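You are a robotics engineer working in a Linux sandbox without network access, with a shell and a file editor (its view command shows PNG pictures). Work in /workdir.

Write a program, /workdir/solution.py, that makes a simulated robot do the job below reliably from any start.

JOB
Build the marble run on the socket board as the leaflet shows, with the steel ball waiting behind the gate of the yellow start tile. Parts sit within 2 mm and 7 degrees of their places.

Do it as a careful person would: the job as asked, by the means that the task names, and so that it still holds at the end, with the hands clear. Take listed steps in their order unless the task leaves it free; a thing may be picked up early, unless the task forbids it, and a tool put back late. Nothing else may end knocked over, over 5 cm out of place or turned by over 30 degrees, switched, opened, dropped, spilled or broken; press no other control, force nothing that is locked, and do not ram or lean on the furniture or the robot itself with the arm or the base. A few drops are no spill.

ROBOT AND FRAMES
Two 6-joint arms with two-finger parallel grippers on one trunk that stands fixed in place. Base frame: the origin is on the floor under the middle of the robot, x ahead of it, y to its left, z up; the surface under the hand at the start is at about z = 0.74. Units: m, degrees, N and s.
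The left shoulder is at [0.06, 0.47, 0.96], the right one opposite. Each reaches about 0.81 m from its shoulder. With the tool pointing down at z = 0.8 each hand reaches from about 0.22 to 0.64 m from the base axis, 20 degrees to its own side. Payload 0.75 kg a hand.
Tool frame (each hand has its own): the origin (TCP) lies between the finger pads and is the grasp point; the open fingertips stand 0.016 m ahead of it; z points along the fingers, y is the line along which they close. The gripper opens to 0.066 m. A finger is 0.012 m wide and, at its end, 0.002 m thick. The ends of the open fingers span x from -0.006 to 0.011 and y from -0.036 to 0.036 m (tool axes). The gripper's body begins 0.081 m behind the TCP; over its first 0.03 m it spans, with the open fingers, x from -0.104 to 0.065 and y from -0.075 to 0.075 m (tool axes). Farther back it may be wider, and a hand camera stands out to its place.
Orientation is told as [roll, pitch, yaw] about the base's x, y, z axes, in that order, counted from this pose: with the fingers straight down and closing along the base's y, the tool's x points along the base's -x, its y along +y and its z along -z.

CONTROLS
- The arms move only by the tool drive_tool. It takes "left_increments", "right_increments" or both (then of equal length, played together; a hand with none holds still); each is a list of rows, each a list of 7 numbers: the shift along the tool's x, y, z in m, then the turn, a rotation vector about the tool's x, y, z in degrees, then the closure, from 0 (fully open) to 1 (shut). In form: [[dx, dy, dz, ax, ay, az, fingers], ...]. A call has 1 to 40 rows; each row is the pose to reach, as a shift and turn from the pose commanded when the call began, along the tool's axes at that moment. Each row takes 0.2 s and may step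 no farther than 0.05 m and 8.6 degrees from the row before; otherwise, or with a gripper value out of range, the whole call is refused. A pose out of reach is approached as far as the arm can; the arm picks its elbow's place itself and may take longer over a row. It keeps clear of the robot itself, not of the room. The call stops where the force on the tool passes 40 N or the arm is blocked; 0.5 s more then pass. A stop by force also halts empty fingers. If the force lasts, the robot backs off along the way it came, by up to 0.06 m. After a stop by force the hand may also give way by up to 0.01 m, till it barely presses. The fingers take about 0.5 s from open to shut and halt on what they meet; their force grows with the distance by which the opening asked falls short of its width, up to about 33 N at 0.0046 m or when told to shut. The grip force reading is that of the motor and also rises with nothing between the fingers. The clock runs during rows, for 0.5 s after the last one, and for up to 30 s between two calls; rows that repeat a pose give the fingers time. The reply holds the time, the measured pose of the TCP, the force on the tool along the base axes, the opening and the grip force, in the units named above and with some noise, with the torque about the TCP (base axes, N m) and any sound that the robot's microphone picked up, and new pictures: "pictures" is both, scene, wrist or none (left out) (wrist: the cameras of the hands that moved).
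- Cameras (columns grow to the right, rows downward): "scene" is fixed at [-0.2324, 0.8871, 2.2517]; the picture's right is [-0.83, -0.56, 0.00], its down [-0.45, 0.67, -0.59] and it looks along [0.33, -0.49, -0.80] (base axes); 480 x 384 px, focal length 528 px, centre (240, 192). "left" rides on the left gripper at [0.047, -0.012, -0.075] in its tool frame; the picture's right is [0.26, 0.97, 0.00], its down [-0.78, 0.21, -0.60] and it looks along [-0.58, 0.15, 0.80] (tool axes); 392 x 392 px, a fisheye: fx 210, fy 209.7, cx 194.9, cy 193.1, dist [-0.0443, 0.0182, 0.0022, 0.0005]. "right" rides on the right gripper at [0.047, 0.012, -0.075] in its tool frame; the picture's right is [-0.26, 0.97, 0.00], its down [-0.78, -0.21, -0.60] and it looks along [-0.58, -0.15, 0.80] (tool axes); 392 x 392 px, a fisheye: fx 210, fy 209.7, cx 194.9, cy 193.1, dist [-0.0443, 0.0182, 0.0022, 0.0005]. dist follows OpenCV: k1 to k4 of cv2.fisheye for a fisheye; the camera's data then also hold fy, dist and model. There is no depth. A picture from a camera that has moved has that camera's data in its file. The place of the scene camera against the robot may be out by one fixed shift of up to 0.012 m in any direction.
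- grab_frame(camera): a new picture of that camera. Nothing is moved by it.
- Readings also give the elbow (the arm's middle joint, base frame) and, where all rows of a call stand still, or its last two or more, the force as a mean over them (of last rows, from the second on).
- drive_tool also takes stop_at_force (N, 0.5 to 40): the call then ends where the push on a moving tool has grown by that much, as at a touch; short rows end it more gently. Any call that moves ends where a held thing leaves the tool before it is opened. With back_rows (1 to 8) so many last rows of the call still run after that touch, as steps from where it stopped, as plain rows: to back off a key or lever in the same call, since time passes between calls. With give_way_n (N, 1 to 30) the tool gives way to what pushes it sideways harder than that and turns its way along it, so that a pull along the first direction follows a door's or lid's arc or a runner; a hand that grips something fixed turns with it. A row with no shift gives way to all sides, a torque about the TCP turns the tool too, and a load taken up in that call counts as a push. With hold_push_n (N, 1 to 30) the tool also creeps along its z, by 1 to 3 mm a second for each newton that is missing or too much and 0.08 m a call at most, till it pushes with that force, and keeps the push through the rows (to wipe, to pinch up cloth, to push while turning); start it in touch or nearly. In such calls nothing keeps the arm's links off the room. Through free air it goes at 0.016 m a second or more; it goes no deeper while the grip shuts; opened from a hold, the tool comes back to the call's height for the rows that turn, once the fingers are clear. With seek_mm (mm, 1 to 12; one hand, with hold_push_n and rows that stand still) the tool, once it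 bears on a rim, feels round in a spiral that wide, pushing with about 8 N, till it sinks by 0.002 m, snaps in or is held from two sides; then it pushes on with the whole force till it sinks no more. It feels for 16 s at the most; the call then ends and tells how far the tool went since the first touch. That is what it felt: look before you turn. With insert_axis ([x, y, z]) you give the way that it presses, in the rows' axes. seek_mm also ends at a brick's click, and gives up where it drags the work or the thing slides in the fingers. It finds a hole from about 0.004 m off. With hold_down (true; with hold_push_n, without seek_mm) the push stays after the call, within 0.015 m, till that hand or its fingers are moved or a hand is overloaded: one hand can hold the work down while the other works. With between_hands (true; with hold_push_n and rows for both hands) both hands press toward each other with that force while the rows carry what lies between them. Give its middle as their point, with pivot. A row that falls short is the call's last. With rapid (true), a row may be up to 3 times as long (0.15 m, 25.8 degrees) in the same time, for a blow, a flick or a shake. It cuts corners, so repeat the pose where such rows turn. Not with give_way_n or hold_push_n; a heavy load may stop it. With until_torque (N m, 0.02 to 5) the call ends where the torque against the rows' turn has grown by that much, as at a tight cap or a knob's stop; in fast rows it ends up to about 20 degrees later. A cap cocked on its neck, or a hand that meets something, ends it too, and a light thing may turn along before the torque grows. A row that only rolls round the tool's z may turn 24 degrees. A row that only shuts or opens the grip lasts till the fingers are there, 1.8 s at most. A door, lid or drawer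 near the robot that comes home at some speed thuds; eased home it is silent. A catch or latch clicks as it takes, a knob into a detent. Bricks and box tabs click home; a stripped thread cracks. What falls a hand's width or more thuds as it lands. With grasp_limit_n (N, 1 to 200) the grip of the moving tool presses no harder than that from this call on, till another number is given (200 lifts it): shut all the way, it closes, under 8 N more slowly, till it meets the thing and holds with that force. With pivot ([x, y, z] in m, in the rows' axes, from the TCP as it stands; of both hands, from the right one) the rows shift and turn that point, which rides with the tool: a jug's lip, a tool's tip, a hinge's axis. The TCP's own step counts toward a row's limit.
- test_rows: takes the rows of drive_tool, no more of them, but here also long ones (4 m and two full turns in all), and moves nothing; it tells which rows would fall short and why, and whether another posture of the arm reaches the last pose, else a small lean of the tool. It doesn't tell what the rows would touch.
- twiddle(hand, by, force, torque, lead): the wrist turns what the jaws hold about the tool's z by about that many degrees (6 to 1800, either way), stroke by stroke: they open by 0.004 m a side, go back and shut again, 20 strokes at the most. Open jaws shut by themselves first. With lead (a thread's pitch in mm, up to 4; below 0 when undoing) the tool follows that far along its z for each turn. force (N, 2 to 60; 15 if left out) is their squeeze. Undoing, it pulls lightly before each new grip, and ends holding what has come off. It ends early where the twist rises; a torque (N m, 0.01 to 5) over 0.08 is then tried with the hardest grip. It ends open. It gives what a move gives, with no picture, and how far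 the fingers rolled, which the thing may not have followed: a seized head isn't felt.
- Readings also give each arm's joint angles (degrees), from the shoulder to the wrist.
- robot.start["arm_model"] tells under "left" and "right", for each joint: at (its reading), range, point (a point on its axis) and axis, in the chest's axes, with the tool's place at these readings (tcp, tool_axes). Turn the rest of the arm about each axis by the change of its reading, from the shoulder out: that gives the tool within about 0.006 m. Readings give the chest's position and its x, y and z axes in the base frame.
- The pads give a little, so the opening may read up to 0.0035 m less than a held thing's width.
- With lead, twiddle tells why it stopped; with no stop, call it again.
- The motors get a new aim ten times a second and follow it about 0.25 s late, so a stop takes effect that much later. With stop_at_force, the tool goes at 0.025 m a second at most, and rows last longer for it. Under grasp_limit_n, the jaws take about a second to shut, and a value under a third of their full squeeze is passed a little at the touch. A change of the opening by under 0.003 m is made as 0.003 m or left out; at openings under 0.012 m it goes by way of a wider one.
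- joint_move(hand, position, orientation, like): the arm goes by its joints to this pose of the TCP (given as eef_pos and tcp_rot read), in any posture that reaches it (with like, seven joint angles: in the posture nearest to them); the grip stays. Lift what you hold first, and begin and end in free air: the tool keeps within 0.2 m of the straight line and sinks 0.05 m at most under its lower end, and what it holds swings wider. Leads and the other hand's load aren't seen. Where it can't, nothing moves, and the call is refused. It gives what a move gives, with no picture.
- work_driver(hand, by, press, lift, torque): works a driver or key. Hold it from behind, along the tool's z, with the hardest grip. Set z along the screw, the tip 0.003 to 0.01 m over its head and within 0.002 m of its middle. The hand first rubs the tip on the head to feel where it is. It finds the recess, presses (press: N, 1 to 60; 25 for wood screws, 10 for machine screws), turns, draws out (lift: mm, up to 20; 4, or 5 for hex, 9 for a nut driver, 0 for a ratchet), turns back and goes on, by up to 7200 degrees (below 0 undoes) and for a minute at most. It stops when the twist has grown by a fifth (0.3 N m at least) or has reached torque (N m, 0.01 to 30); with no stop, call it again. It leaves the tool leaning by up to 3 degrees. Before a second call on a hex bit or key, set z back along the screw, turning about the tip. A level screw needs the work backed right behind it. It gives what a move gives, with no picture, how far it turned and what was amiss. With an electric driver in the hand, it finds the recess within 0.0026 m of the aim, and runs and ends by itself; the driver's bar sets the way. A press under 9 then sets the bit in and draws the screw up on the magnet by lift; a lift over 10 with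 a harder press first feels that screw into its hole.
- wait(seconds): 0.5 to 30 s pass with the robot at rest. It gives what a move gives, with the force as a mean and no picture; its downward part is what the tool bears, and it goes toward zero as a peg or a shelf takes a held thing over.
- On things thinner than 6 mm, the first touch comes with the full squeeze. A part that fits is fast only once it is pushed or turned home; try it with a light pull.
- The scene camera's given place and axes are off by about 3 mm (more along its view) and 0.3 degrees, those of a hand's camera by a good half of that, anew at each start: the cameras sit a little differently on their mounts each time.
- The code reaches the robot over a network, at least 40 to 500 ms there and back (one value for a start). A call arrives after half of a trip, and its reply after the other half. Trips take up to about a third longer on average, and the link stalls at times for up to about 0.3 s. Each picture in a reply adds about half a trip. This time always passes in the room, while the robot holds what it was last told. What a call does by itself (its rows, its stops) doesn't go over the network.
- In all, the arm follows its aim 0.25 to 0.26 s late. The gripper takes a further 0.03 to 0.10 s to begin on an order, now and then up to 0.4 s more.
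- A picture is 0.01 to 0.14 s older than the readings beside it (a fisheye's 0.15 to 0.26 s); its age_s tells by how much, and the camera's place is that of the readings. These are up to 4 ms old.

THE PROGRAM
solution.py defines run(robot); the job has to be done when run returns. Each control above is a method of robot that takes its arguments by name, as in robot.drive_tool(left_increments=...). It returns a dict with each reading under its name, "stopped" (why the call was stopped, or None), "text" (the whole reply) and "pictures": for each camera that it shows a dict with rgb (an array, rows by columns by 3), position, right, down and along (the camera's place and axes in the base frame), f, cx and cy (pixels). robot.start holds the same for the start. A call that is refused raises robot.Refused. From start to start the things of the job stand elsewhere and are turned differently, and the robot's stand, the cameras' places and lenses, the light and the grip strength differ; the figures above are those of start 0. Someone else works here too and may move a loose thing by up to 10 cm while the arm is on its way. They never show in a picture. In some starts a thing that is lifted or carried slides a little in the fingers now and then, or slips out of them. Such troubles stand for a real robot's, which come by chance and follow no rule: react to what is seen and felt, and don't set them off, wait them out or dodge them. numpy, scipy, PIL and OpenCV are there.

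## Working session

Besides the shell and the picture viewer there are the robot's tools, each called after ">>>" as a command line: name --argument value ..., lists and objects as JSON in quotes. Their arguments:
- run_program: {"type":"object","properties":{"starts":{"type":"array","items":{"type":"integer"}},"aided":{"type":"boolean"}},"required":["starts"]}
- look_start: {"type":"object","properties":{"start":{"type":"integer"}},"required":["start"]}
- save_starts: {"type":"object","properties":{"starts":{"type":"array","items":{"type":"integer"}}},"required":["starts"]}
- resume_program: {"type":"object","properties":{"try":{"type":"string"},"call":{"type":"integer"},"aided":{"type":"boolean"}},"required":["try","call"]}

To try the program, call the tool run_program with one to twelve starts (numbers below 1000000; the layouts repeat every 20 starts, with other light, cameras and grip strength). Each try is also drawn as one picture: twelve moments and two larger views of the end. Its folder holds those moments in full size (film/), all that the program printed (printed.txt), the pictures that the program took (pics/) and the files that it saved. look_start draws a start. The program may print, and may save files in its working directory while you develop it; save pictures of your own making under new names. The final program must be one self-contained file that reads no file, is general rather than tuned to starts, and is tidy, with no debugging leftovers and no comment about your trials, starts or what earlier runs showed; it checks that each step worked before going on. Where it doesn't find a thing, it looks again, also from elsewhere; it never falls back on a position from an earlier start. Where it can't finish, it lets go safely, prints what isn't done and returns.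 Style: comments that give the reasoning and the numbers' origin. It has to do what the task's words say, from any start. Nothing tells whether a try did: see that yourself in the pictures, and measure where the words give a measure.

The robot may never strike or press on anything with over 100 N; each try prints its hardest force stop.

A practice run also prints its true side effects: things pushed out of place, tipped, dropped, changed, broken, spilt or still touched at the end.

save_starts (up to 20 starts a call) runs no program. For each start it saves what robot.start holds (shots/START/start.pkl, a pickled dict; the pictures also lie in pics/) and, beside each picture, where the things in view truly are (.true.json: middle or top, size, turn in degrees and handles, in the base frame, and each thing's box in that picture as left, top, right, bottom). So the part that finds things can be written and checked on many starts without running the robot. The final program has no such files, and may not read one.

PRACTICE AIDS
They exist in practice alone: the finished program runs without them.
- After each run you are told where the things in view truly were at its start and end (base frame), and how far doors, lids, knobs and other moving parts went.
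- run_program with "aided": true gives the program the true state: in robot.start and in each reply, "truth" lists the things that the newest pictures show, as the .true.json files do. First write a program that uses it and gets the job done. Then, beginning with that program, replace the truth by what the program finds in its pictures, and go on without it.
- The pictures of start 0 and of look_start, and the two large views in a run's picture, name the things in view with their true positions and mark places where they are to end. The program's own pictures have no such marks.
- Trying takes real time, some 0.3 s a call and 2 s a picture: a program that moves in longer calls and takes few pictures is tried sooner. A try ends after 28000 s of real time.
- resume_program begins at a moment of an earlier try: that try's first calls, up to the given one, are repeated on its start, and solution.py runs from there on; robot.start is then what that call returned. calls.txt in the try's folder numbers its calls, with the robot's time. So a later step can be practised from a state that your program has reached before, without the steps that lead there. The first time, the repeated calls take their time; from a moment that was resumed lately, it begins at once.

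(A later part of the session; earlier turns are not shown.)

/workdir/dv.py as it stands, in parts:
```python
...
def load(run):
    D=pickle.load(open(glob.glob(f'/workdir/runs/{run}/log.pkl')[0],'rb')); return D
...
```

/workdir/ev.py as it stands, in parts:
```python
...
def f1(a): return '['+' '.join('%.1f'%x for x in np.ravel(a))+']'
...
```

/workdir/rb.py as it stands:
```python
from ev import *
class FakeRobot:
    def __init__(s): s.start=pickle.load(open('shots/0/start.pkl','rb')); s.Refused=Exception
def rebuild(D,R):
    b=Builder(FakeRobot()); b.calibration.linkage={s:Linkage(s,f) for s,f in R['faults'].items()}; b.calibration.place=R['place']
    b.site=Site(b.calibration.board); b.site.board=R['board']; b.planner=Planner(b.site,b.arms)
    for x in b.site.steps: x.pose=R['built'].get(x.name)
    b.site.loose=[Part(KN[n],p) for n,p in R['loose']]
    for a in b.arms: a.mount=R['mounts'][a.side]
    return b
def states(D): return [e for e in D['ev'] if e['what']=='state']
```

View /workdir/runs/022_start108/film.png

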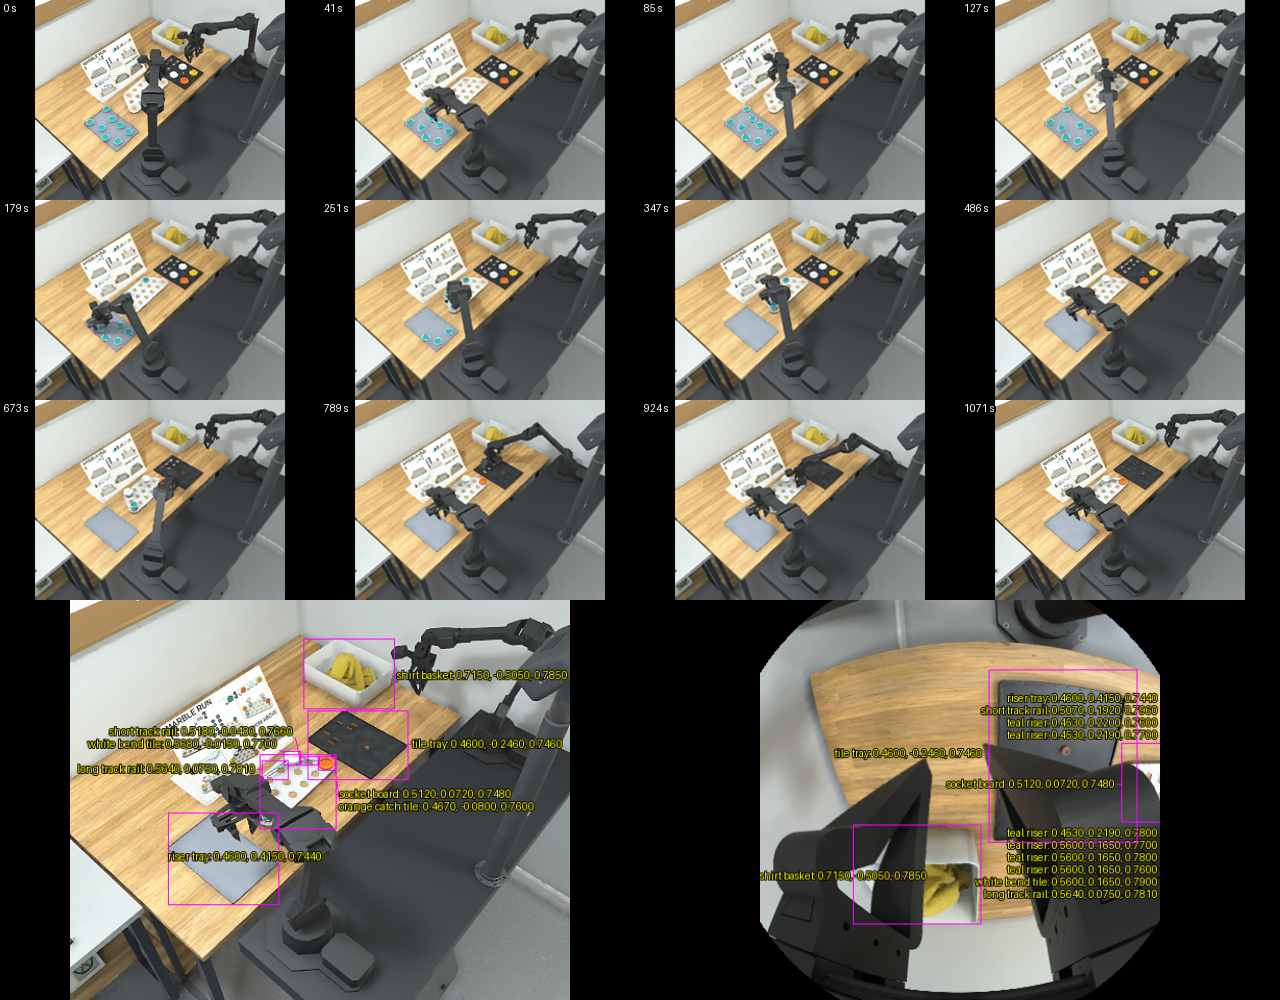

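```bash
cd /workdir && export OMP_NUM_THREADS=1 OPENBLAS_NUM_THREADS=1; cat a1.py; cat > t31.py <<'EOF'
from rb import *
D=load(sys.argv[1]); a,b=int(sys.argv[2]),int(sys.argv[3])
for k in range(a,b):
    S=D['shots'][k]; t=S['tool']
    print(k,S['n'],S['tag'],S['side'],f1(t[:3,3]*1e3),'tilt %.0f'%np.degrees(np.arccos(-t[2,2])),' | '.join('%s %d/%d @%s'%(e['kind'][:10],e['fit'][2],e['fit'][3],f1(e['fit'][0][:3,3]*1e3)) for e in D['ev'] if e['shot']==k and e['what']=='locate')[:400])
EOF
python3 t31.py 022_start110 14 32; python3 t31.py 022_start110 188 209
```

```text
from ev import *
D=load(sys.argv[1]); ks=[int(k) for k in sys.argv[2].split(',')]
S=int(sys.argv[3]) if len(sys.argv)>3 else 3; crop=int(sys.argv[4]) if len(sys.argv)>4 else 100; over=int(sys.argv[5]) if len(sys.argv)>5 else 1
ims=[]
for k in ks:
    im=show(D,k,S,crop or None,over=bool(over)); cv2.putText(im,str(k),(5,20),0,0.7,(255,0,0),2); ims.append(im)
mont(ims,int(sys.argv[6]) if len(sys.argv)>6 else 3,'v/a.png')
14 38 ('riser 1 of tower 3', 'find') left [467.9 331.2 905.9] tilt 10 teal riser 102/102 @[430.7 297.4 747.1] | teal riser 102/102 @[505.6 288.6 748.0] | teal riser 102/102 @[431.3 409.6 746.7] | teal riser 86/102 @[503.2 409.6 746.9] | teal riser 88/102 @[576.1 307.4 746.3] | teal riser 83/83 @[359.2 409.5 746.8] | teal riser 80/96 @[575.0 409.6 747.0]
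15 40 ('riser 1 of tower 3', 'find') left [586.6 329.2 907.9] tilt 10 
16 42 ('riser 1 of tower 3', 'find') left [533.8 113.7 907.0] tilt 10 
17 44 ('riser 1 of tower 3', 'find') left [409.3 101.2 903.0] tilt 10 teal riser 92/102 @[359.7 321.3 747.7]
18 46 ('riser 1 of tower 3', 'approach') left [364.5 320.3 789.3] tilt 1 teal riser 102/102 @[360.3 321.6 747.2]
19 53 ('riser 1 of tower 3', 'pick') left [362.2 323.1 789.2] tilt 0 teal riser 85/86 @[358.8 323.3 769.1]
20 55 ('riser 1 of tower 3', 'put_down') left [388.4 39.5 787.8] tilt 1 teal riser 87/87 @[385.4 38.6 767.7]
21 64 ('riser 1 of tower 3', 'approach') right [380.5 36.7 786.0] tilt 30 teal riser 22/102 @[384.8 37.2 743.8]
22 69 ('recover64', 'find_board') right [420.9 -77.7 950.4] tilt 22 
23 73 ('riser 1 of tower 3', 'find') left [467.5 328.9 908.5] tilt 10 teal riser 102/102 @[430.6 296.4 747.2] | teal riser 102/102 @[431.1 408.5 746.7] | teal riser 102/102 @[505.5 287.7 748.1] | teal riser 85/102 @[503.1 408.7 746.6] | teal riser 86/86 @[359.0 408.5 746.5] | teal riser 84/102 @[575.4 306.7 746.8] | teal riser 84/98 @[574.8 408.6 746.9]
24 75 ('riser 1 of tower 3', 'find') left [586.4 330.2 907.3] tilt 10 
25 77 ('riser 1 of tower 3', 'find') left [532.6 111.0 905.5] tilt 10 
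26 79 ('riser 1 of tower 3', 'find') left [409.1 101.1 904.1] tilt 10 teal riser 47/47 @[330.6 14.2 744.7] | teal riser 47/47 @[330.7 14.5 745.1]
27 81 ('riser 1 of tower 3', 'find') left [528.9 240.5 905.5] tilt 10 
28 83 ('riser 1 of tower 3', 'find') left [527.6 449.6 904.4] tilt 10 
29 85 ('riser 1 of tower 3', 'find') left [388.8 399.7 905.3] tilt 10 
30 89 ('riser 1 of tower 3', 'find') right [468.4 -331.7 906.4] tilt 10 
31 91 ('riser 1 of tower 3', 'find') right [586.9 -330.9 907.8] tilt 10 
188 518 ('riser 4 of tower 1', 'find') right [388.9 -398.6 903.5] tilt 10 
189 522 ('riser 4 of tower 1', 'approach') left [389.6 39.2 785.3] tilt 0 teal riser 23/102 @[384.3 38.8 743.9]
190 527 ('recover522', 'find_board') left [419.1 78.4 951.4] tilt 21 
191 529 ('recover522', 'check') left [471.3 188.5 820.1] tilt 0 teal riser 102/102 @[472.9 190.5 776.9]
192 531 ('recover522', 'check') left [577.8 134.8 820.5] tilt 20 teal riser 100/102 @[579.0 132.8 776.9]
193 536 ('recover522', 'check') right [577.4 -49.8 801.2] tilt 30 teal riser 97/102 @[583.8 -46.6 756.9]
194 541 ('riser 4 of tower 1', 'find') left [468.6 331.4 906.4] tilt 10 
195 543 ('riser 4 of tower 1', 'find') left [587.6 330.0 907.9] tilt 10 
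196 545 ('riser 4 of tower 1', 'find') left [533.7 112.8 908.8] tilt 10 
197 547 ('riser 4 of tower 1', 'find') left [409.1 100.3 904.6] tilt 10 teal riser 47/47 @[330.6 13.3 744.9] | teal riser 47/47 @[330.6 13.5 745.2]
198 549 ('riser 4 of tower 1', 'find') left [528.7 239.7 905.7] tilt 10 
199 551 ('riser 4 of tower 1', 'find') left [528.9 450.3 903.2] tilt 10 
200 553 ('riser 4 of tower 1', 'find') left [388.5 402.4 904.7] tilt 10 
201 557 ('riser 4 of tower 1', 'find') right [468.6 -330.4 906.2] tilt 10 
202 559 ('riser 4 of tower 1', 'find') right [589.2 -331.0 907.8] tilt 10 
203 561 ('riser 4 of tower 1', 'find') right [533.5 -111.2 908.0] tilt 10 
204 563 ('riser 4 of tower 1', 'find') right [408.2 -100.6 902.5] tilt 10 teal riser 42/42 @[330.9 12.3 744.5] | teal riser 42/42 @[331.2 13.0 742.6]
205 565 ('riser 4 of tower 1', 'find') right [528.8 -240.1 906.0] tilt 10 
206 567 ('riser 4 of tower 1', 'find') right [529.0 -450.9 903.2] tilt 10 
207 569 ('riser 4 of tower 1', 'find') right [390.0 -400.4 904.1] tilt 10 
208 573 ('riser 4 of tower 1', 'approach') left [388.9 38.5 786.7] tilt 0 teal riser 21/102 @[384.2 38.7 743.7]
```

```bash
cd /workdir && export OMP_NUM_THREADS=1 OPENBLAS_NUM_THREADS=1; python3 a1.py 022_start110 26,204,21 1 0 0 3 && python3 t31.py 022_start104 96 150 | cut -c1-250
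```

```text
96 326 ('the rail from tower 2 to 3', 'approach') right [549.6 -250.3 786.7] tilt 26 long track 80/104 @[548.0 -226.4 753.6]
97 331 ('the rail from tower 2 to 3', 'pick') right [547.6 -250.8 787.6] tilt 25 long track 55/80 @[546.4 -226.7 775.7]
98 333 ('the rail from tower 2 to 3', 'insert') right [530.8 70.0 808.3] tilt 46 long track 42/55 @[539.4 94.5 801.9] | white bend 0/0 @[545.6 184.8 784.1] | white bend 35/38 @[527.4 4.7 764.5]
99 337 ('the rail from tower 2 to 3', 'insert') right [527.4 69.6 787.5] tilt 46 long track 41/78 @[536.0 93.7 781.4] | white bend 35/35 @[546.4 184.7 784.1] | white bend 49/52 @[528.1 4.8 764.9]
100 347 ('the rail from tower 2 to 3', 'insert') right [528.3 70.1 790.2] tilt 46 long track 34/53 @[537.1 94.1 784.3] | white bend 12/20 @[546.9 184.3 784.7] | white bend 44/48 @[528.3 4.7 765.0]
101 351 ('the rail from tower 2 to 3', 'insert') right [528.5 70.1 791.3] tilt 45 long track 40/76 @[537.3 93.8 785.4] | white bend 13/17 @[546.9 183.9 784.2] | white bend 43/45 @[528.3 4.4 764.7]
102 367 ('the rail from tower 2 to 3', 'insert') right [527.9 71.1 789.6] tilt 45 long track 40/54 @[536.3 94.2 784.2] | white bend 13/18 @[546.2 184.2 784.2] | white bend 46/48 @[528.7 4.8 764.9]
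103 372 ('the rail from tower 2 to 3', 'insert') right [526.7 72.8 788.2] tilt 50 long track 39/53 @[535.6 95.8 783.0] | white bend 31/32 @[546.8 184.2 784.8] | white bend 44/47 @[528.7 4.9 765.0]
104 375 ('the rail from tower 2 to 3', 'check') right [510.0 75.9 809.3] tilt 49 white bend 67/72 @[546.6 184.2 785.0] | white bend 35/40 @[528.7 5.1 765.4] | long track 54/94 @[539.3 93.8 779.4]
105 380 ('the rail from tower 2 to 3', 'check') left [535.8 103.8 812.7] tilt 26 white bend 69/71 @[547.7 185.0 786.2] | white bend 86/86 @[528.6 5.8 766.8] | long track 74/96 @[536.8 97.5 781.0]
106 385 ('the rail from tower 1 to 2', 'approach') right [497.2 -173.5 789.5] tilt 10 short trac 72/76 @[497.1 -179.5 753.7]
107 390 ('the rail from tower 1 to 2', 'pick') right [497.0 -174.9 788.1] tilt 10 short trac 56/63 @[497.6 -180.2 776.5]
108 392 ('the rail from tower 1 to 2', 'put_down') right [331.7 34.4 779.3] tilt 14 short trac 45/63 @[337.1 37.5 767.6]
109 401 ('the rail from tower 1 to 2', 'approach') left [338.4 38.7 779.9] tilt 0 short trac 67/76 @[334.3 35.0 744.4]
110 406 ('the rail from tower 1 to 2', 'pick') left [337.7 36.9 776.3] tilt 0 short trac 46/61 @[334.4 34.7 764.2]
111 408 ('the rail from tower 1 to 2', 'insert') left [504.7 216.6 828.9] tilt 9 short trac 43/61 @[500.1 220.0 817.3] | yellow sta 81/85 @[452.4 254.2 794.0] | white bend 18/20 @[549.2 184.4 784.7]
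112 412 ('the rail from tower 1 to 2', 'insert') left [504.3 215.9 809.6] tilt 9 short trac 41/60 @[499.8 219.4 797.9] | yellow sta 65/69 @[451.8 254.7 794.8] | white bend 11/30 @[550.1 186.1 785.4]
113 415 ('the rail from tower 1 to 2', 'check') left [503.7 216.4 829.5] tilt 9 yellow sta 85/88 @[451.4 254.8 794.5] | white bend 63/65 @[548.7 184.0 785.6] | short trac 47/68 @[499.1 220.3 795.0]
114 420 ('the ball behind the gate', 'approach') right [391.3 -241.5 792.3] tilt 15 steel ball 17/24 @[392.3 -241.5 757.0]
115 422 ('the ball behind the gate', 'approach') right [400.3 -269.8 794.5] tilt 15 steel ball 18/24 @[392.6 -241.6 757.0]
116 428 ('the ball behind the gate', 'pick') right [393.3 -242.6 792.8] tilt 15 
117 430 ('the ball behind the gate', 'put_down') right [426.2 17.2 792.4] tilt 15 
118 439 ('the ball behind the gate', 'approach') left [429.4 16.3 794.4] tilt 10 steel ball 23/24 @[428.3 15.4 757.8]
119 441 ('the ball behind the gate', 'approach') left [435.7 -12.2 799.7] tilt 10 steel ball 20/24 @[429.3 16.5 757.8]
120 447 ('the ball behind the gate', 'pick') left [428.4 15.5 793.7] tilt 10 
121 449 ('the ball behind the gate', 'insert') left [439.3 259.7 846.9] tilt 10 yellow sta 59/66 @[450.1 256.2 795.2]
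122 453 ('the ball behind the gate', 'insert') left [439.9 261.9 830.1] tilt 10 yellow sta 59/65 @[451.0 256.0 795.2]
123 456 ('the ball behind the gate', 'check') left [438.3 261.6 850.4] tilt 10 yellow sta 79/89 @[450.8 255.9 795.2] | steel ball 22/24 @[443.5 260.3 810.7]
124 461 ('str3', 'straighten') right [527.4 3.6 814.9] tilt 30 white bend 87/88 @[528.7 5.1 765.8]
125 469 ('str3', 'straighten') right [524.6 2.1 806.2] tilt 30 white bend 85/89 @[529.1 5.4 765.0]
126 474 ('str2', 'straighten') left [547.9 182.1 827.0] tilt 5 white bend 81/83 @[549.1 184.3 786.4]
127 480 ('str4', 'straighten') right [414.8 -42.9 798.5] tilt 0 orange cat 78/80 @[420.7 -44.1 755.1]
128 485 ('str1', 'straighten') left [452.8 252.1 837.8] tilt 0 yellow sta 90/92 @[450.3 255.8 794.5]
129 487 ('final', 'check') left [445.3 260.1 843.6] tilt 0 yellow sta 58/67 @[451.0 255.2 794.6] | steel ball 21/24 @[443.5 259.9 810.1]
130 489 ('final', 'check') left [502.9 218.2 828.5] tilt 8 yellow sta 82/85 @[451.3 255.3 795.3] | white bend 62/65 @[549.0 184.6 786.2] | short trac 53/68 @[499.4 220.4 795.9]
131 491 ('final', 'check') left [540.0 103.2 814.5] tilt 26 white bend 73/74 @[548.2 184.7 785.1] | white bend 84/84 @[527.6 5.5 766.3] | long track 61/100 @[531.6 96.0 782.0]
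132 493 ('final', 'check') left [538.0 105.7 818.5] tilt 11 white bend 42/43 @[548.1 183.9 785.8] | white bend 68/68 @[528.7 4.7 766.0] | long track 35/84 @[537.5 96.9 778.9]
133 495 ('final', 'check') left [539.5 119.6 818.0] tilt 11 white bend 72/75 @[549.8 183.9 786.2] | white bend 0/0 @[529.6 4.8 766.8] | long track 48/88 @[531.0 92.4 781.9]
134 501 ('final', 'check') right [470.0 -21.7 799.5] tilt 19 white bend 72/73 @[530.3 4.7 765.3] | orange cat 63/65 @[420.5 -44.1 755.2] | short trac 55/68 @[475.0 -19.5 765.7]
135 504 ('the rail from tower 2 to 3', 'find') right [427.6 -328.7 903.9] tilt 10 long track 36/69 @[451.8 -133.7 750.5] | long track 49/102 @[452.6 -132.4 748.7]
136 506 ('the rail from tower 2 to 3', 'find') right [546.3 -329.9 905.8] tilt 10 long track 48/104 @[573.8 -186.1 755.6] | long track 49/104 @[571.2 -185.2 761.1]
137 508 ('the rail from tower 2 to 3', 'find') right [507.7 -98.4 906.5] tilt 10 
138 510 ('the rail from tower 2 to 3', 'find') right [367.1 -102.1 903.4] tilt 10 
139 512 ('the rail from tower 2 to 3', 'find') right [486.9 -241.8 904.4] tilt 10 long track 42/72 @[491.4 -124.4 753.9] | long track 50/104 @[493.2 -126.3 747.0]
140 514 ('the rail from tower 2 to 3', 'find') right [488.5 -449.7 905.7] tilt 10 
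141 516 ('the rail from tower 2 to 3', 'find') right [348.1 -399.3 906.2] tilt 10 
142 520 ('the rail from tower 2 to 3', 'find') left [428.3 331.5 905.7] tilt 10 long track 45/102 @[477.7 502.8 753.7] | long track 53/101 @[477.7 500.2 756.6] | long track 44/104 @[386.7 507.4 747.7] | long track 54/104 @[387.4 508.1 746.7] | long t
143 522 ('the rail from tower 2 to 3', 'find') left [547.8 329.9 905.4] tilt 10 long track 43/104 @[527.0 501.1 756.6] | long track 47/72 @[527.2 501.1 758.3] | long track 49/104 @[505.0 507.3 749.3] | long track 52/104 @[504.2 502.4 754.8] | long tr
144 524 ('the rail from tower 2 to 3', 'find') left [506.9 102.0 906.9] tilt 10 long track 81/100 @[531.0 95.9 763.7] | long track 81/100 @[530.4 96.4 765.0]
145 526 ('the rail from tower 2 to 3', 'find') left [367.5 101.5 905.4] tilt 10 long track 51/102 @[384.3 311.0 754.2] | long track 52/96 @[390.5 306.3 758.7] | long track 58/104 @[365.2 319.5 745.7] | long track 56/104 @[365.2 319.0 746.1]
146 528 ('the rail from tower 2 to 3', 'find') left [486.7 240.4 904.6] tilt 10 
147 530 ('the rail from tower 2 to 3', 'find') left [487.6 449.6 904.4] tilt 10 long track 51/104 @[545.5 667.9 749.9] | long track 44/90 @[553.4 671.1 749.5] | long track 52/104 @[543.5 663.5 754.0] | long track 40/78 @[550.4 662.9 758.0] | long tra
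148 532 ('the rail from tower 2 to 3', 'find') left [347.8 399.5 904.6] tilt 10 long track 34/70 @[369.7 501.2 757.5] | long track 43/70 @[369.3 502.8 758.0] | long track 36/72 @[361.1 504.5 751.4] | long track 42/72 @[360.7 507.1 750.1] | long track
149 536 ('recover532', 'find_board') left [420.0 81.6 967.2] tilt 23 
```

View /workdir/v/a.png

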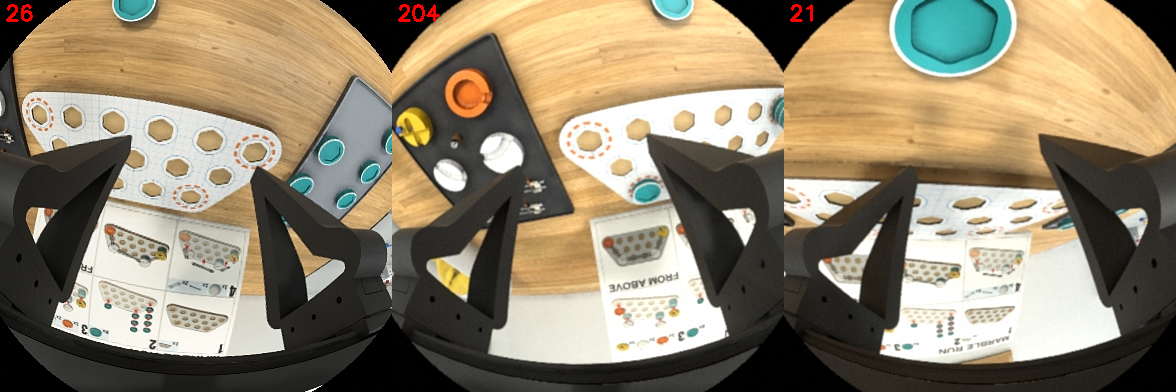

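```bash
cd /workdir && export OMP_NUM_THREADS=1 OPENBLAS_NUM_THREADS=1; python3 a1.py 022_start104 103,104,105,124,125,131 2 0 0 3 && python3 - <<'EOF'
import cv2
im=cv2.imread('/workdir/v/a.png'); print(im.shape)
h=im.shape[0]//2
import numpy as np
im=np.concatenate([im[:int(h*0.72)],im[h:h+int(h*0.72)]]); cv2.imwrite('/workdir/v/a.png',cv2.resize(im,None,fx=0.8,fy=0.8,interpolation=cv2.INTER_AREA))
EOF
```

```text
(1568, 2352, 3)
```

View /workdir/v/a.png

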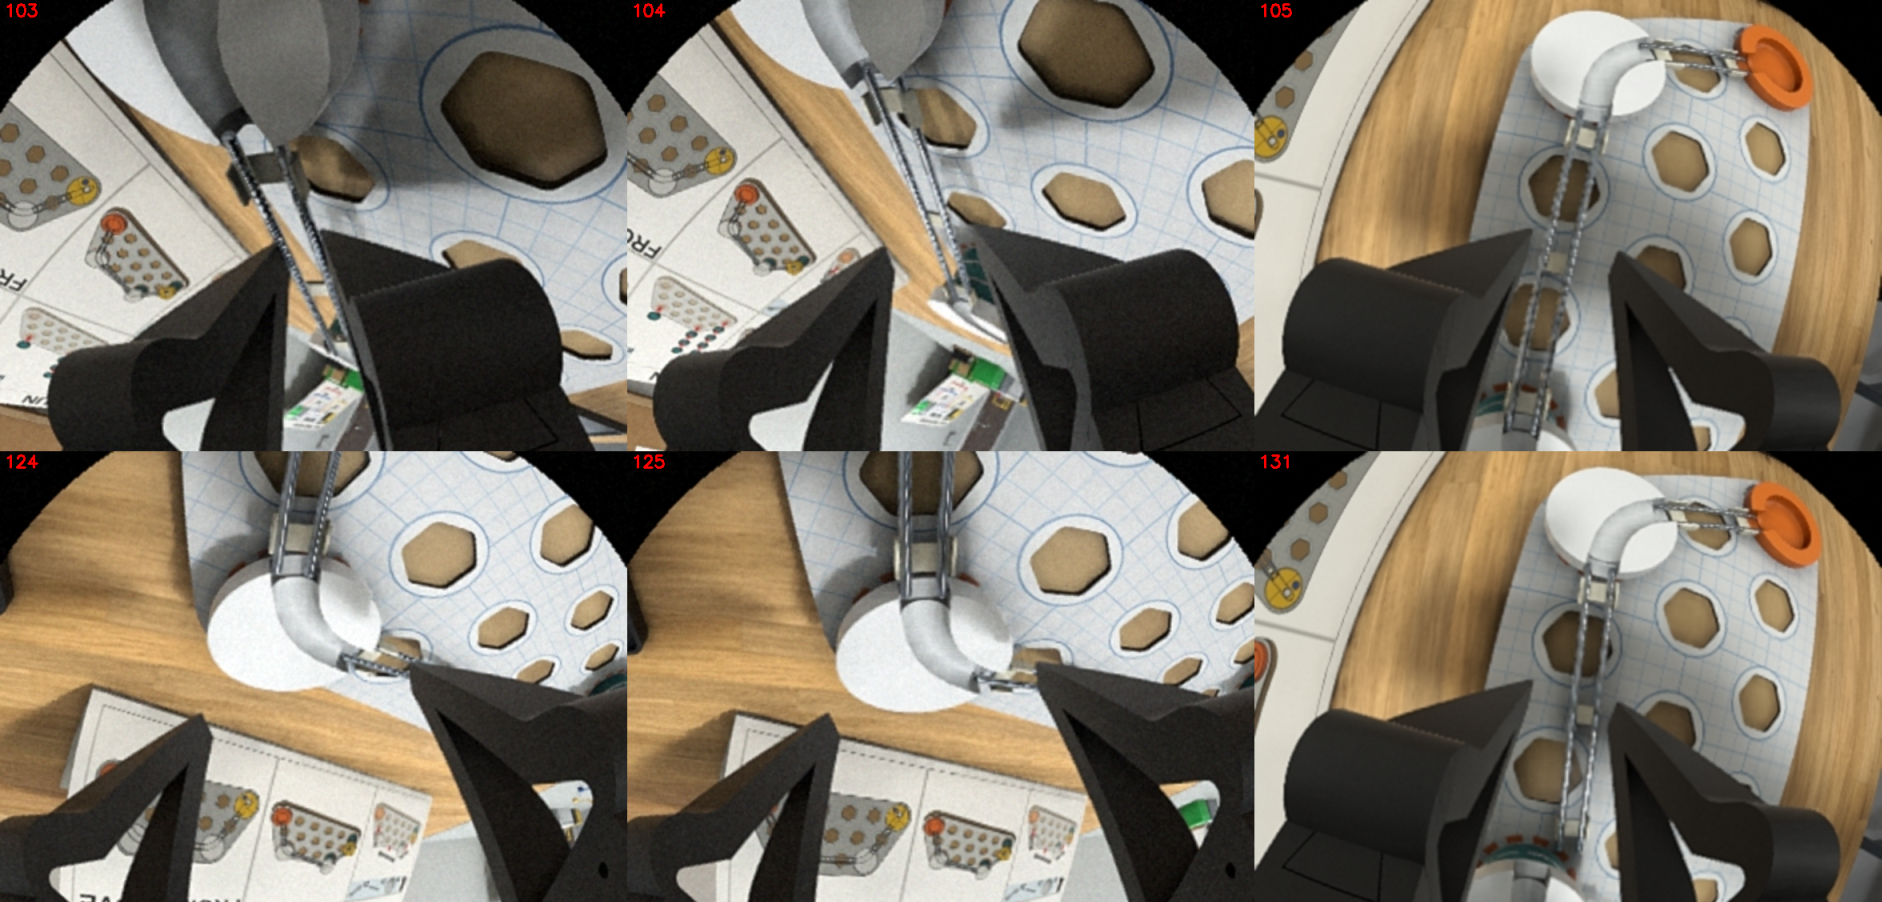

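```bash
cd /workdir && export OMP_NUM_THREADS=1 OPENBLAS_NUM_THREADS=1; cat t18.py; python3 - <<'EOF'
from rb import *
D=load('022_start104')
for e in D['ev']:
    if e['what']=='track_tile' and 80<=e['shot']<=126: print(e['shot'],e['name'][-7:],e['ok'],'%.1f'%e['twist'],end='; ')
EOF
python3 t18.py 022_start104 98 103; cat t26.py
```

```text
# t18.py RUN first_shot last_shot: the held part against its seat, call by call
from rb import *
D=load(sys.argv[1]); k0,k1=int(sys.argv[2]),int(sys.argv[3]); R=states(D)[0]
side=D['shots'][k0]['side']; L=Linkage(side,R['faults'][side]); held=seat=None
evs=[e for e in D['ev'] if k0<=e['shot']<=k1]
for n,name,tag,k,o in D['log']:
    if not D['shots'][k0]['n']<=n<=D['shots'][k1]['n']: continue
    if name=='grab_frame':
        i=[i for i,s in enumerate(D['shots']) if s['n']==n][0]
        f=[e for e in evs if e['shot']==i and e['what']=='locate' and e['phase'] in('insert','check')]
        seat=([e['seat'] for e in evs if e['shot']==i and e['what']=='track_seat']+[seat])[0]
        if f: held=inv(D['shots'][i]['tool'])@f[0]['fit'][0]; kind=KN[f[0]['kind']]; P=f[0]['fit'][0]
        print('shot',i,f1(st(inv(kind.turned_like(seat,P))@P))); continue
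    q=read_joints(side,o); P=L.tool(q)@held
    print(' ',n,len(k.get(side+'_increments',[])),f1(st(inv(kind.turned_like(seat,P))@P)),'q',' '.join('%.2f'%x for x in q/DEG),'F',o[side+'_force'])
93 tower 3 True -0.0; 93 tower 4 False -0.1; 94 tower 3 True -0.1; 94 tower 4 True 1.0; 95 tower 3 True -0.1; 95 tower 4 True 1.3; 98 tower 2 False -0.2; 98 tower 3 True -0.2; 99 tower 2 True -0.2; 99 tower 3 True 1.9; 100 tower 2 False -0.2; 100 tower 3 True 3.2; 101 tower 2 False -0.2; 101 tower 3 True 4.3; 102 tower 2 False -0.2; 102 tower 3 True 5.9; 103 tower 2 False -0.2; 103 tower 3 True 6.0; 104 tower 2 True 0.1; 104 tower 3 True 5.9; 105 tower 2 True 0.2; 105 tower 3 True 6.0; 111 tower 1 True 0.3; 111 tower 2 False 0.2; 112 tower 1 True 0.3; 112 tower 2 False 0.2; 113 tower 1 True 0.3; 113 tower 2 True -0.4; 121 tower 1 True 0.2; 122 tower 1 True 0.1; 123 tower 1 True -0.0; 124 tower 3 True 5.9; 125 tower 3 True 0.6; 126 tower 2 True 0.2; shot 98 [3.6 -2.8 22.8 -23.7 -0.2 0.1]
  334 4 [1.2 -1.3 12.6 -24.2 -0.1 -0.1] q 49.64 62.06 49.20 -13.75 22.70 -27.95 F [4.3, 4.9, -2.1]
  335 3 [3.7 -0.8 14.2 -23.9 -1.0 -0.3] q 49.61 62.04 49.23 -12.84 21.98 -28.26 F [-5.2, -6.7, 0.7]
  336 5 [-0.4 0.4 2.3 -23.5 -0.1 -0.1] q 49.63 63.10 49.03 -13.08 22.11 -28.17 F [-0.2, -1.5, -2.8]
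shot 99 [-0.8 0.7 2.5 -22.7 -0.5 1.0]
  338 5 [3.8 -1.1 14.8 -23.2 -1.5 1.0] q 49.58 62.11 49.06 -12.71 21.92 -28.51 F [5.2, 6.7, -2.1]
  339 3 [3.6 -1.6 14.1 -22.4 -2.2 -0.7] q 49.58 62.17 49.23 -12.99 21.59 -26.19 F [10.3, 12.3, -1.7]
  340 3 [3.8 -1.8 14.4 -22.5 -2.3 -0.8] q 49.59 62.15 49.27 -13.18 21.42 -26.00 F [6.4, 9.0, -2.2]
  341 3 [4.0 -1.9 15.0 -22.5 -2.4 -0.8] q 49.59 62.11 49.27 -13.20 21.43 -25.99 F [-8.2, -10.6, -0.2]
  342 3 [4.3 -1.6 15.2 -22.4 -2.4 -0.8] q 49.60 62.10 49.26 -12.99 21.42 -26.11 F [-8.3, -9.3, 0.1]
  343 3 [3.2 -0.9 14.3 -22.2 -2.0 -0.8] q 49.61 62.09 49.17 -12.72 22.04 -26.40 F [-3.0, -3.8, -0.6]
  344 3 [5.4 -1.1 15.8 -22.6 -2.5 -0.3] q 49.61 62.10 49.17 -12.51 21.33 -27.02 F [0.3, 0.9, -2.3]
  345 3 [3.7 -1.0 14.8 -22.1 -2.1 -0.7] q 49.59 62.10 49.06 -12.42 22.04 -26.71 F [-7.4, -9.3, -0.1]
  346 5 [0.3 -0.7 5.6 -21.6 -1.5 -1.0] q 49.54 62.95 48.87 -12.46 22.13 -26.37 F [4.7, 5.7, -1.1]
shot 100 [0.4 -0.3 5.0 -20.9 -1.2 -0.7]
  348 5 [3.3 -2.1 12.2 -21.4 -1.8 -0.7] q 49.55 62.50 48.70 -12.91 22.03 -26.02 F [7.4, 7.3, -2.0]
  349 3 [2.9 -0.4 11.1 -20.8 -1.7 -0.8] q 49.54 62.48 48.69 -11.75 22.42 -26.78 F [-6.9, -8.2, -0.5]
  350 4 [0.5 -0.6 6.0 -20.6 -1.0 -0.9] q 49.53 63.00 48.35 -11.98 22.94 -26.58 F [-9.1, -12.0, -1.0]
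shot 101 [0.7 -0.8 6.4 -20.1 -0.9 -0.5]
  352 4 [3.0 -2.3 12.1 -20.6 -1.3 -0.7] q 49.56 62.68 48.15 -12.62 22.90 -26.02 F [4.4, 6.3, -2.8]
  353 3 [2.6 -1.2 11.4 -20.0 -1.3 -0.9] q 49.57 62.65 48.15 -11.97 23.24 -26.17 F [-3.4, -5.2, 0.2]
  354 3 [2.9 -1.4 11.3 -20.2 -1.5 -1.0] q 49.58 62.66 48.32 -12.31 22.80 -25.78 F [10.1, 13.3, -2.8]
  355 3 [3.6 -1.8 13.4 -20.4 -1.6 -0.9] q 49.58 62.48 48.38 -12.45 22.72 -25.76 F [2.8, 2.3, -2.0]
  356 3 [3.9 -1.3 13.3 -20.2 -1.8 -1.0] q 49.58 62.46 48.44 -12.09 22.60 -25.88 F [11.6, 13.2, -2.2]
  357 3 [2.7 -1.4 12.6 -20.2 -1.5 -1.1] q 49.60 62.41 48.57 -12.55 22.85 -25.48 F [4.7, 4.8, -0.7]
  358 3 [4.6 -0.6 12.7 -20.3 -2.2 -0.8] q 49.58 62.44 48.77 -11.80 21.92 -26.21 F [8.6, 10.9, -3.0]
  359 3 [4.1 0.0 12.1 -20.2 -2.0 -0.6] q 49.59 62.41 48.83 -11.56 22.11 -26.57 F [3.6, 5.9, -2.7]
  360 3 [1.9 1.0 9.5 -19.9 -1.5 -0.6] q 49.58 62.38 49.17 -11.48 22.34 -26.66 F [-6.0, -6.2, -0.7]
  361 3 [2.2 0.9 10.5 -19.9 -1.5 -0.7] q 49.58 62.33 49.05 -11.40 22.53 -26.71 F [-6.7, -8.7, -1.1]
  362 3 [4.8 -2.6 16.6 -20.6 -1.8 -1.0] q 49.59 62.30 48.22 -12.67 22.81 -25.57 F [10.8, 13.0, -1.2]
  363 3 [5.1 -0.3 15.5 -20.0 -1.8 -0.7] q 49.58 62.27 48.29 -11.09 22.95 -27.01 F [1.4, 3.2, -0.8]
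  364 3 [5.6 -0.5 16.0 -20.1 -1.9 -0.7] q 49.58 62.26 48.27 -11.09 22.85 -26.98 F [7.8, 10.7, -1.9]
  365 3 [6.0 -1.0 16.9 -20.2 -2.0 -0.8] q 49.60 62.27 48.12 -11.41 22.90 -26.69 F [9.6, 11.0, -1.5]
  366 6 [1.3 -0.1 4.6 -19.6 -1.2 -0.9] q 49.54 63.31 48.04 -11.37 22.93 -26.60 F [-7.3, -10.6, 0.0]
shot 102 [0.4 -0.3 5.0 -16.7 -1.3 -1.4]
  368 5 [2.9 -1.9 12.3 -17.2 -1.8 -1.5] q 49.54 62.75 48.06 -11.79 22.80 -26.30 F [5.4, 6.6, -1.3]
  369 4 [1.8 0.5 10.8 -24.1 -0.1 0.1] q 51.37 61.95 51.81 -31.76 19.91 -10.96 F [2.7, 5.7, -1.9]
  370 3 [6.1 -1.5 16.9 -24.6 -1.1 -0.1] q 51.37 61.91 51.21 -32.45 19.49 -10.18 F [4.7, 4.5, -1.9]
  371 6 [1.7 0.4 3.7 -24.1 -0.3 0.2] q 51.36 62.96 51.27 -32.31 19.31 -10.43 F [-0.8, 0.8, -0.4]
shot 103 [1.6 0.8 3.4 -23.4 -0.1 0.4]
# best long-rail grips at the seat, and the leg chosen from the tray
from rb import *
import time
def desc(tool,arm):
    z=tool[:3,2]; return '%s%+3.0fr%-2.0f'%(arm.side[0].upper(),np.degrees(np.arccos(-z[2]))*np.sign(-tool[2,0]),np.degrees(np.arcsin(abs(tool[2,1]))))
b=Builder(FakeRobot())
for i in map(int,sys.argv[1].split(',')) if len(sys.argv)>1 else range(20):
    TT=truth0(i); T=[t for t in TT if 'board' in t['name']][0]
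    b.site=S=Site(level(T['centre'][0],T['centre'][1],0.756,T['yaw']*DEG)); b.planner=P=Planner(S,b.arms); out=[]
    S.loose=[Part(KN[t['name']],level(*t['centre'],t['yaw']*DEG)) for t in TT if t['name'] in KN and ('rail' in t['name'] or 'ball' in t['name'])]
    for x in S.steps:
        seat=S.board@x.seat()
        if isinstance(x.kind,Rail):
            o=[]
            for arm in b.arms:
                ways=x.kind.seatings()
                C=np.array([P.costs(arm,x.kind,shift(z=x.kind.drop)@seat@w)+e for w,e in ways]); w,g=np.unravel_index(np.argmin(C),C.shape)
                o.append(desc(seat@ways[w][0]@x.kind.grips[g],arm)+'/%3.1f'%C.min() if np.isfinite(C.min()) else '     -     ')
            parts=[p for p in S.loose if p.kind is x.kind]
            t=time.time()
            if parts:
                try: leg=P.best_leg(parts,seat); o.append('-> '+desc(leg.goal@leg.grip,leg.arm)+(' F' if leg.final else ' r')+'%.1f %.0fs'%(leg.cost,time.time()-t)); S.loose.remove(leg.part)
                except Trouble: o.append('none')
            out.append(x.name[-6]+x.name[-1]+' '+' '.join(o))
        x.pose=x.seat()
    print('%2d'%i,' | '.join(sorted(out)[1:]),flush=True)
```

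```bash
cd /workdir && export OMP_NUM_THREADS=1 OPENBLAS_NUM_THREADS=1; (timeout 550 python3 t26.py 0,1,2,3,4,5,6,7,8,9 > o1.txt &  timeout 550 python3 t26.py 10,11,12,13,14,15,16,17,18,19 > o2.txt; wait); cat o1.txt o2.txt; cat src/20_linkage.py | sed -n 1,113p
```

```text
 0 23 R-39r6 /0.9 L-23r11/1.1 -> R-39r6  F1.7 0s | 34 R +9r0 /0.0 L-39r34/5.1 -> R +9r0  F0.5 0s
 1 23 R-38r17/1.9 L-43r34/4.7 -> R-38r17 F3.0 0s | 34 R +9r0 /0.0      -      -> R +9r0  F0.5 0s
 2 23 R+44r28/4.9 L-43r34/4.5 -> R-38r30 F6.6 1s | 34 R+19r0 /0.2      -      -> R+14r0  F0.9 0s
 3 23      -      L-26r17/1.4 -> R-25r0  r9.0 1s | 34 R-39r0 /0.3 L-36r28/2.7 -> R-34r0  F0.9 0s
 4 23 R+45r23/5.6 L-22r6 /0.3 -> R-10r0  r7.1 1s | 34 R-19r0 /0.0 L-29r17/1.5 -> R-19r0  F0.5 0s
 5 23 R-24r0 /0.1 L-23r11/0.8 -> R-24r0  F0.6 1s | 34 R -9r0 /0.0 L-37r34/3.5 -> R +9r0  F0.5 0s
 6 23 R-33r11/1.1 L -9r0 /0.0 -> R-33r12 F2.1 1s | 34      -      L -9r0 /0.0 -> R -5r0  r6.5 1s
 7 23 R-38r17/1.5 L-26r17/1.3 -> R-38r17 F2.5 0s | 34 R +9r0 /0.0 L-43r38/5.6 -> R +9r0  F0.5 0s
 8 23 R+47r28/6.2 L-27r6 /0.5 -> R -5r0  r7.4 1s | 34 R-29r6 /0.2 L-37r34/3.8 -> R-29r6  F0.8 0s
 9 23 R-34r0 /0.1 L-27r6 /1.1 -> R-25r6  F0.7 0s | 34 R +9r0 /0.0      -      -> R +9r0  F0.5 0s
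10 23 R-37r23/4.2 L-26r17/1.3 -> R-37r24 F5.2 1s | 34 R+14r0 /0.1 L-44r44/7.3 -> R+14r0  F0.6 0s
11 23 R-34r0 /0.2 L-27r6 /0.5 -> R-30r6  F0.8 1s | 34 R +9r0 /0.0 L-37r34/4.8 -> R +9r0  F0.5 0s
12 23 R-36r11/1.2 L-16r0 /0.1 -> R-36r12 F2.0 1s | 34 R +9r0 /0.0 L+29r28/2.3 -> R +9r0  F0.5 0s
13 23 R-29r0 /0.1 L-27r6 /0.8 -> R-29r0  F0.7 1s | 34 R +9r0 /0.0 L-44r44/7.6 -> R +9r0  F0.5 0s
14 23 R+44r28/4.5 L-43r34/4.2 -> R-37r29 F5.7 1s | 34 R+14r0 /0.2      -      -> R+14r0  F0.7 0s
15 23 R-30r6 /0.3 L-26r0 /0.3 -> R-30r6  F0.8 1s | 34 R +9r0 /0.0 L-34r34/4.1 -> R +9r0  F0.5 0s
16 23 R+44r28/5.5 L-16r0 /0.1 -> R -5r0  r6.7 1s | 34 R-24r0 /0.0 L-22r17/1.4 -> R-24r0  F0.5 0s
17 23 R-39r0 /0.2 L-29r28/3.5 -> R-30r6  F0.8 0s | 34 R -9r0 /0.0 L+46r39/7.0 -> R +9r0  F0.5 0s
18 23 R-38r17/1.7 L -6r0 /0.0 -> R-38r18 F2.9 1s | 34 R +9r0 /0.0 L+22r22/1.6 -> R +9r0  F0.5 0s
19 23 R-34r6 /0.5 L-27r6 /0.4 -> R-39r6  F1.2 0s | 34 R +9r0 /0.0 L-37r34/3.9 -> R +9r0  F0.5 0s
# --------------------------------------------------------------------------
# The arms' linkage (lengths and ranges from robot.start["arm_model"])
# --------------------------------------------------------------------------

SIDE = {"left": 1, "right": -1}
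UPPER_ARM = np.array([0.06, 0.0, 0.3])
FOREARM = 0.3
WRIST_TO_TCP = 0.1998
DOWN = frame(np.diag([-1.0, 1.0, -1.0]))   # the tool at roll = pitch = yaw = 0

# The joints are kept well inside their ranges.  With the elbow straighter than
# 40 degrees its friction reads as 40 N and stops the call, and with the wrist
# straighter than 15 degrees the rows fall short.
JOINT_LOW = np.array([-120, -40, 40, -150, 15, -168]) * DEG
JOINT_HIGH = np.array([120, 68, 150, 150, 115, 168]) * DEG


def shoulder(side):
    return np.array([0.06, 0.47 * SIDE[side], 0.96])


def chain(side, q):
    """The TCP's pose at the joint angles q, and a point and the axis of each joint."""
    links = (None, None, UPPER_ARM, (0, 0, FOREARM), None, None)
    pose = shift(*shoulder(side))
    points, axes = [], []
    for link, axis, angle in zip(links, "zyyzyz", q):
        if link is not None:
            pose = pose @ shift(*link)
        pose = pose @ turn(axis, angle)
        points.append(pose[:3, 3])
        axes.append(pose[:3, "xyz".index(axis)])
    return pose @ shift(z=WRIST_TO_TCP), np.array(points), np.array(axes)


def jacobian(side, q):
    """How the TCP shifts and turns (base axes) with each joint."""
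    pose, points, axes = chain(side, q)
    return np.r_[np.cross(axes, pose[:3, 3] - points).T, axes.T]


def joints_for(side, pose):
    """The inverse of chain for one pose or many, elbow up; beyond the reach it gives a straight elbow."""
    x, y, z = (pose[..., :3, 3] - pose[..., :3, 2] * WRIST_TO_TCP - shoulder(side)).T
    upper, crook = norm(UPPER_ARM), np.arctan2(UPPER_ARM[0], UPPER_ARM[2])
    bend = np.arccos(np.clip((x * x + y * y + z * z - upper ** 2 - FOREARM ** 2) / (2 * upper * FOREARM), -1, 1))
    q1 = np.arctan2(y, x)
    q2 = np.arctan2(np.hypot(x, y), z) - crook - np.arctan2(FOREARM * np.sin(bend), upper + FOREARM * np.cos(bend))
    q3 = bend + crook
    rest = Rotation.from_euler("zy", -np.array([q1, q2 + q3]).T).as_matrix() @ pose[..., :3, :3]
    return np.array([q1, q2, q3, np.arctan2(rest[..., 1, 2], rest[..., 0, 2]),
                     np.arccos(np.clip(rest[..., 2, 2], -1, 1)), np.arctan2(rest[..., 2, 1], -rest[..., 2, 0])]).T


def joint_room(q):
    """How far each joint is from the nearer of its limits; below 0 if beyond it."""
    return np.minimum(q - JOINT_LOW, JOINT_HIGH - q)


def weight_torques(side, q):
    """The links' weight on each joint, in N m; rough masses do, as their effect is fitted."""
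    pose, points, axes = chain(side, q)
    masses = (((points[0] + points[2]) / 2, 0.8, 1), ((points[2] + points[3]) / 2, 0.8, 2),
              (points[3] + 0.09 * pose[:3, 2], 0.9, 5))
    torques = np.zeros(6)
    for centre, mass, last in masses:
        lever = centre - points[:last + 1]
        torques[:last + 1] += 9.81 * mass * (lever[:, 0] * axes[:last + 1, 1] - lever[:, 1] * axes[:last + 1, 0])
    return torques


def read_pose(side, reply):
    rotation = Rotation.from_euler("xyz", reply[side + "_tcp_rot"], degrees=True).as_matrix()
    return frame(rotation @ DOWN[:3, :3], reply[side + "_eef_pos"])


def read_joints(side, reply):
    """The joint angles, sharpened by the TCP's reading: their 0.1 degree is 1 mm at the hand."""
    s = -SIDE[side]
    q = np.array(reply[side + "_joint angles"])[[0, 1, 3, 4, 5, 6]] * DEG * [s, 1, 1, s, 1, s]
    read, own = read_pose(side, reply), chain(side, q)[0]
    miss = np.r_[(read - own)[:3, 3], to_step(read @ inv(own))[3:]]
    rounding = np.repeat([0.1 * MM, 0.05 * DEG], 3)
    rows = jacobian(side, q) / rounding[:, None]
    return q + np.linalg.solve(rows.T @ rows + np.eye(6) / (0.06 * DEG) ** 2, rows.T @ (miss / rounding))


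class Linkage:
    """Where the hand truly is at given motor readings.

    The faults are an offset of each joint, the give of joints 2 to 5 per N m of
    weight, and a small shift and turn of the hand on the wrist.
    """

    SPREAD = np.r_[[2 * DEG] * 6, [0.6 * DEG] * 4, [0.7 * MM] * 3, [0.15 * DEG] * 3]

    def __init__(self, side, faults=np.zeros(16)):
        self.side = side
        self.faults = faults
        self.hand = from_step(faults[10:])

    def bend(self, q):
        return self.faults[:6] + np.r_[0, self.faults[6:10], 0] * weight_torques(self.side, q)

    def tool(self, q):
        return chain(self.side, q + self.bend(q))[0] @ self.hand

    def solve(self, pose):
        """The readings at which the tool is truly at this pose."""
        true = joints_for(self.side, pose @ inv(self.hand))
        return true - self.bend(true - self.bend(true))
```

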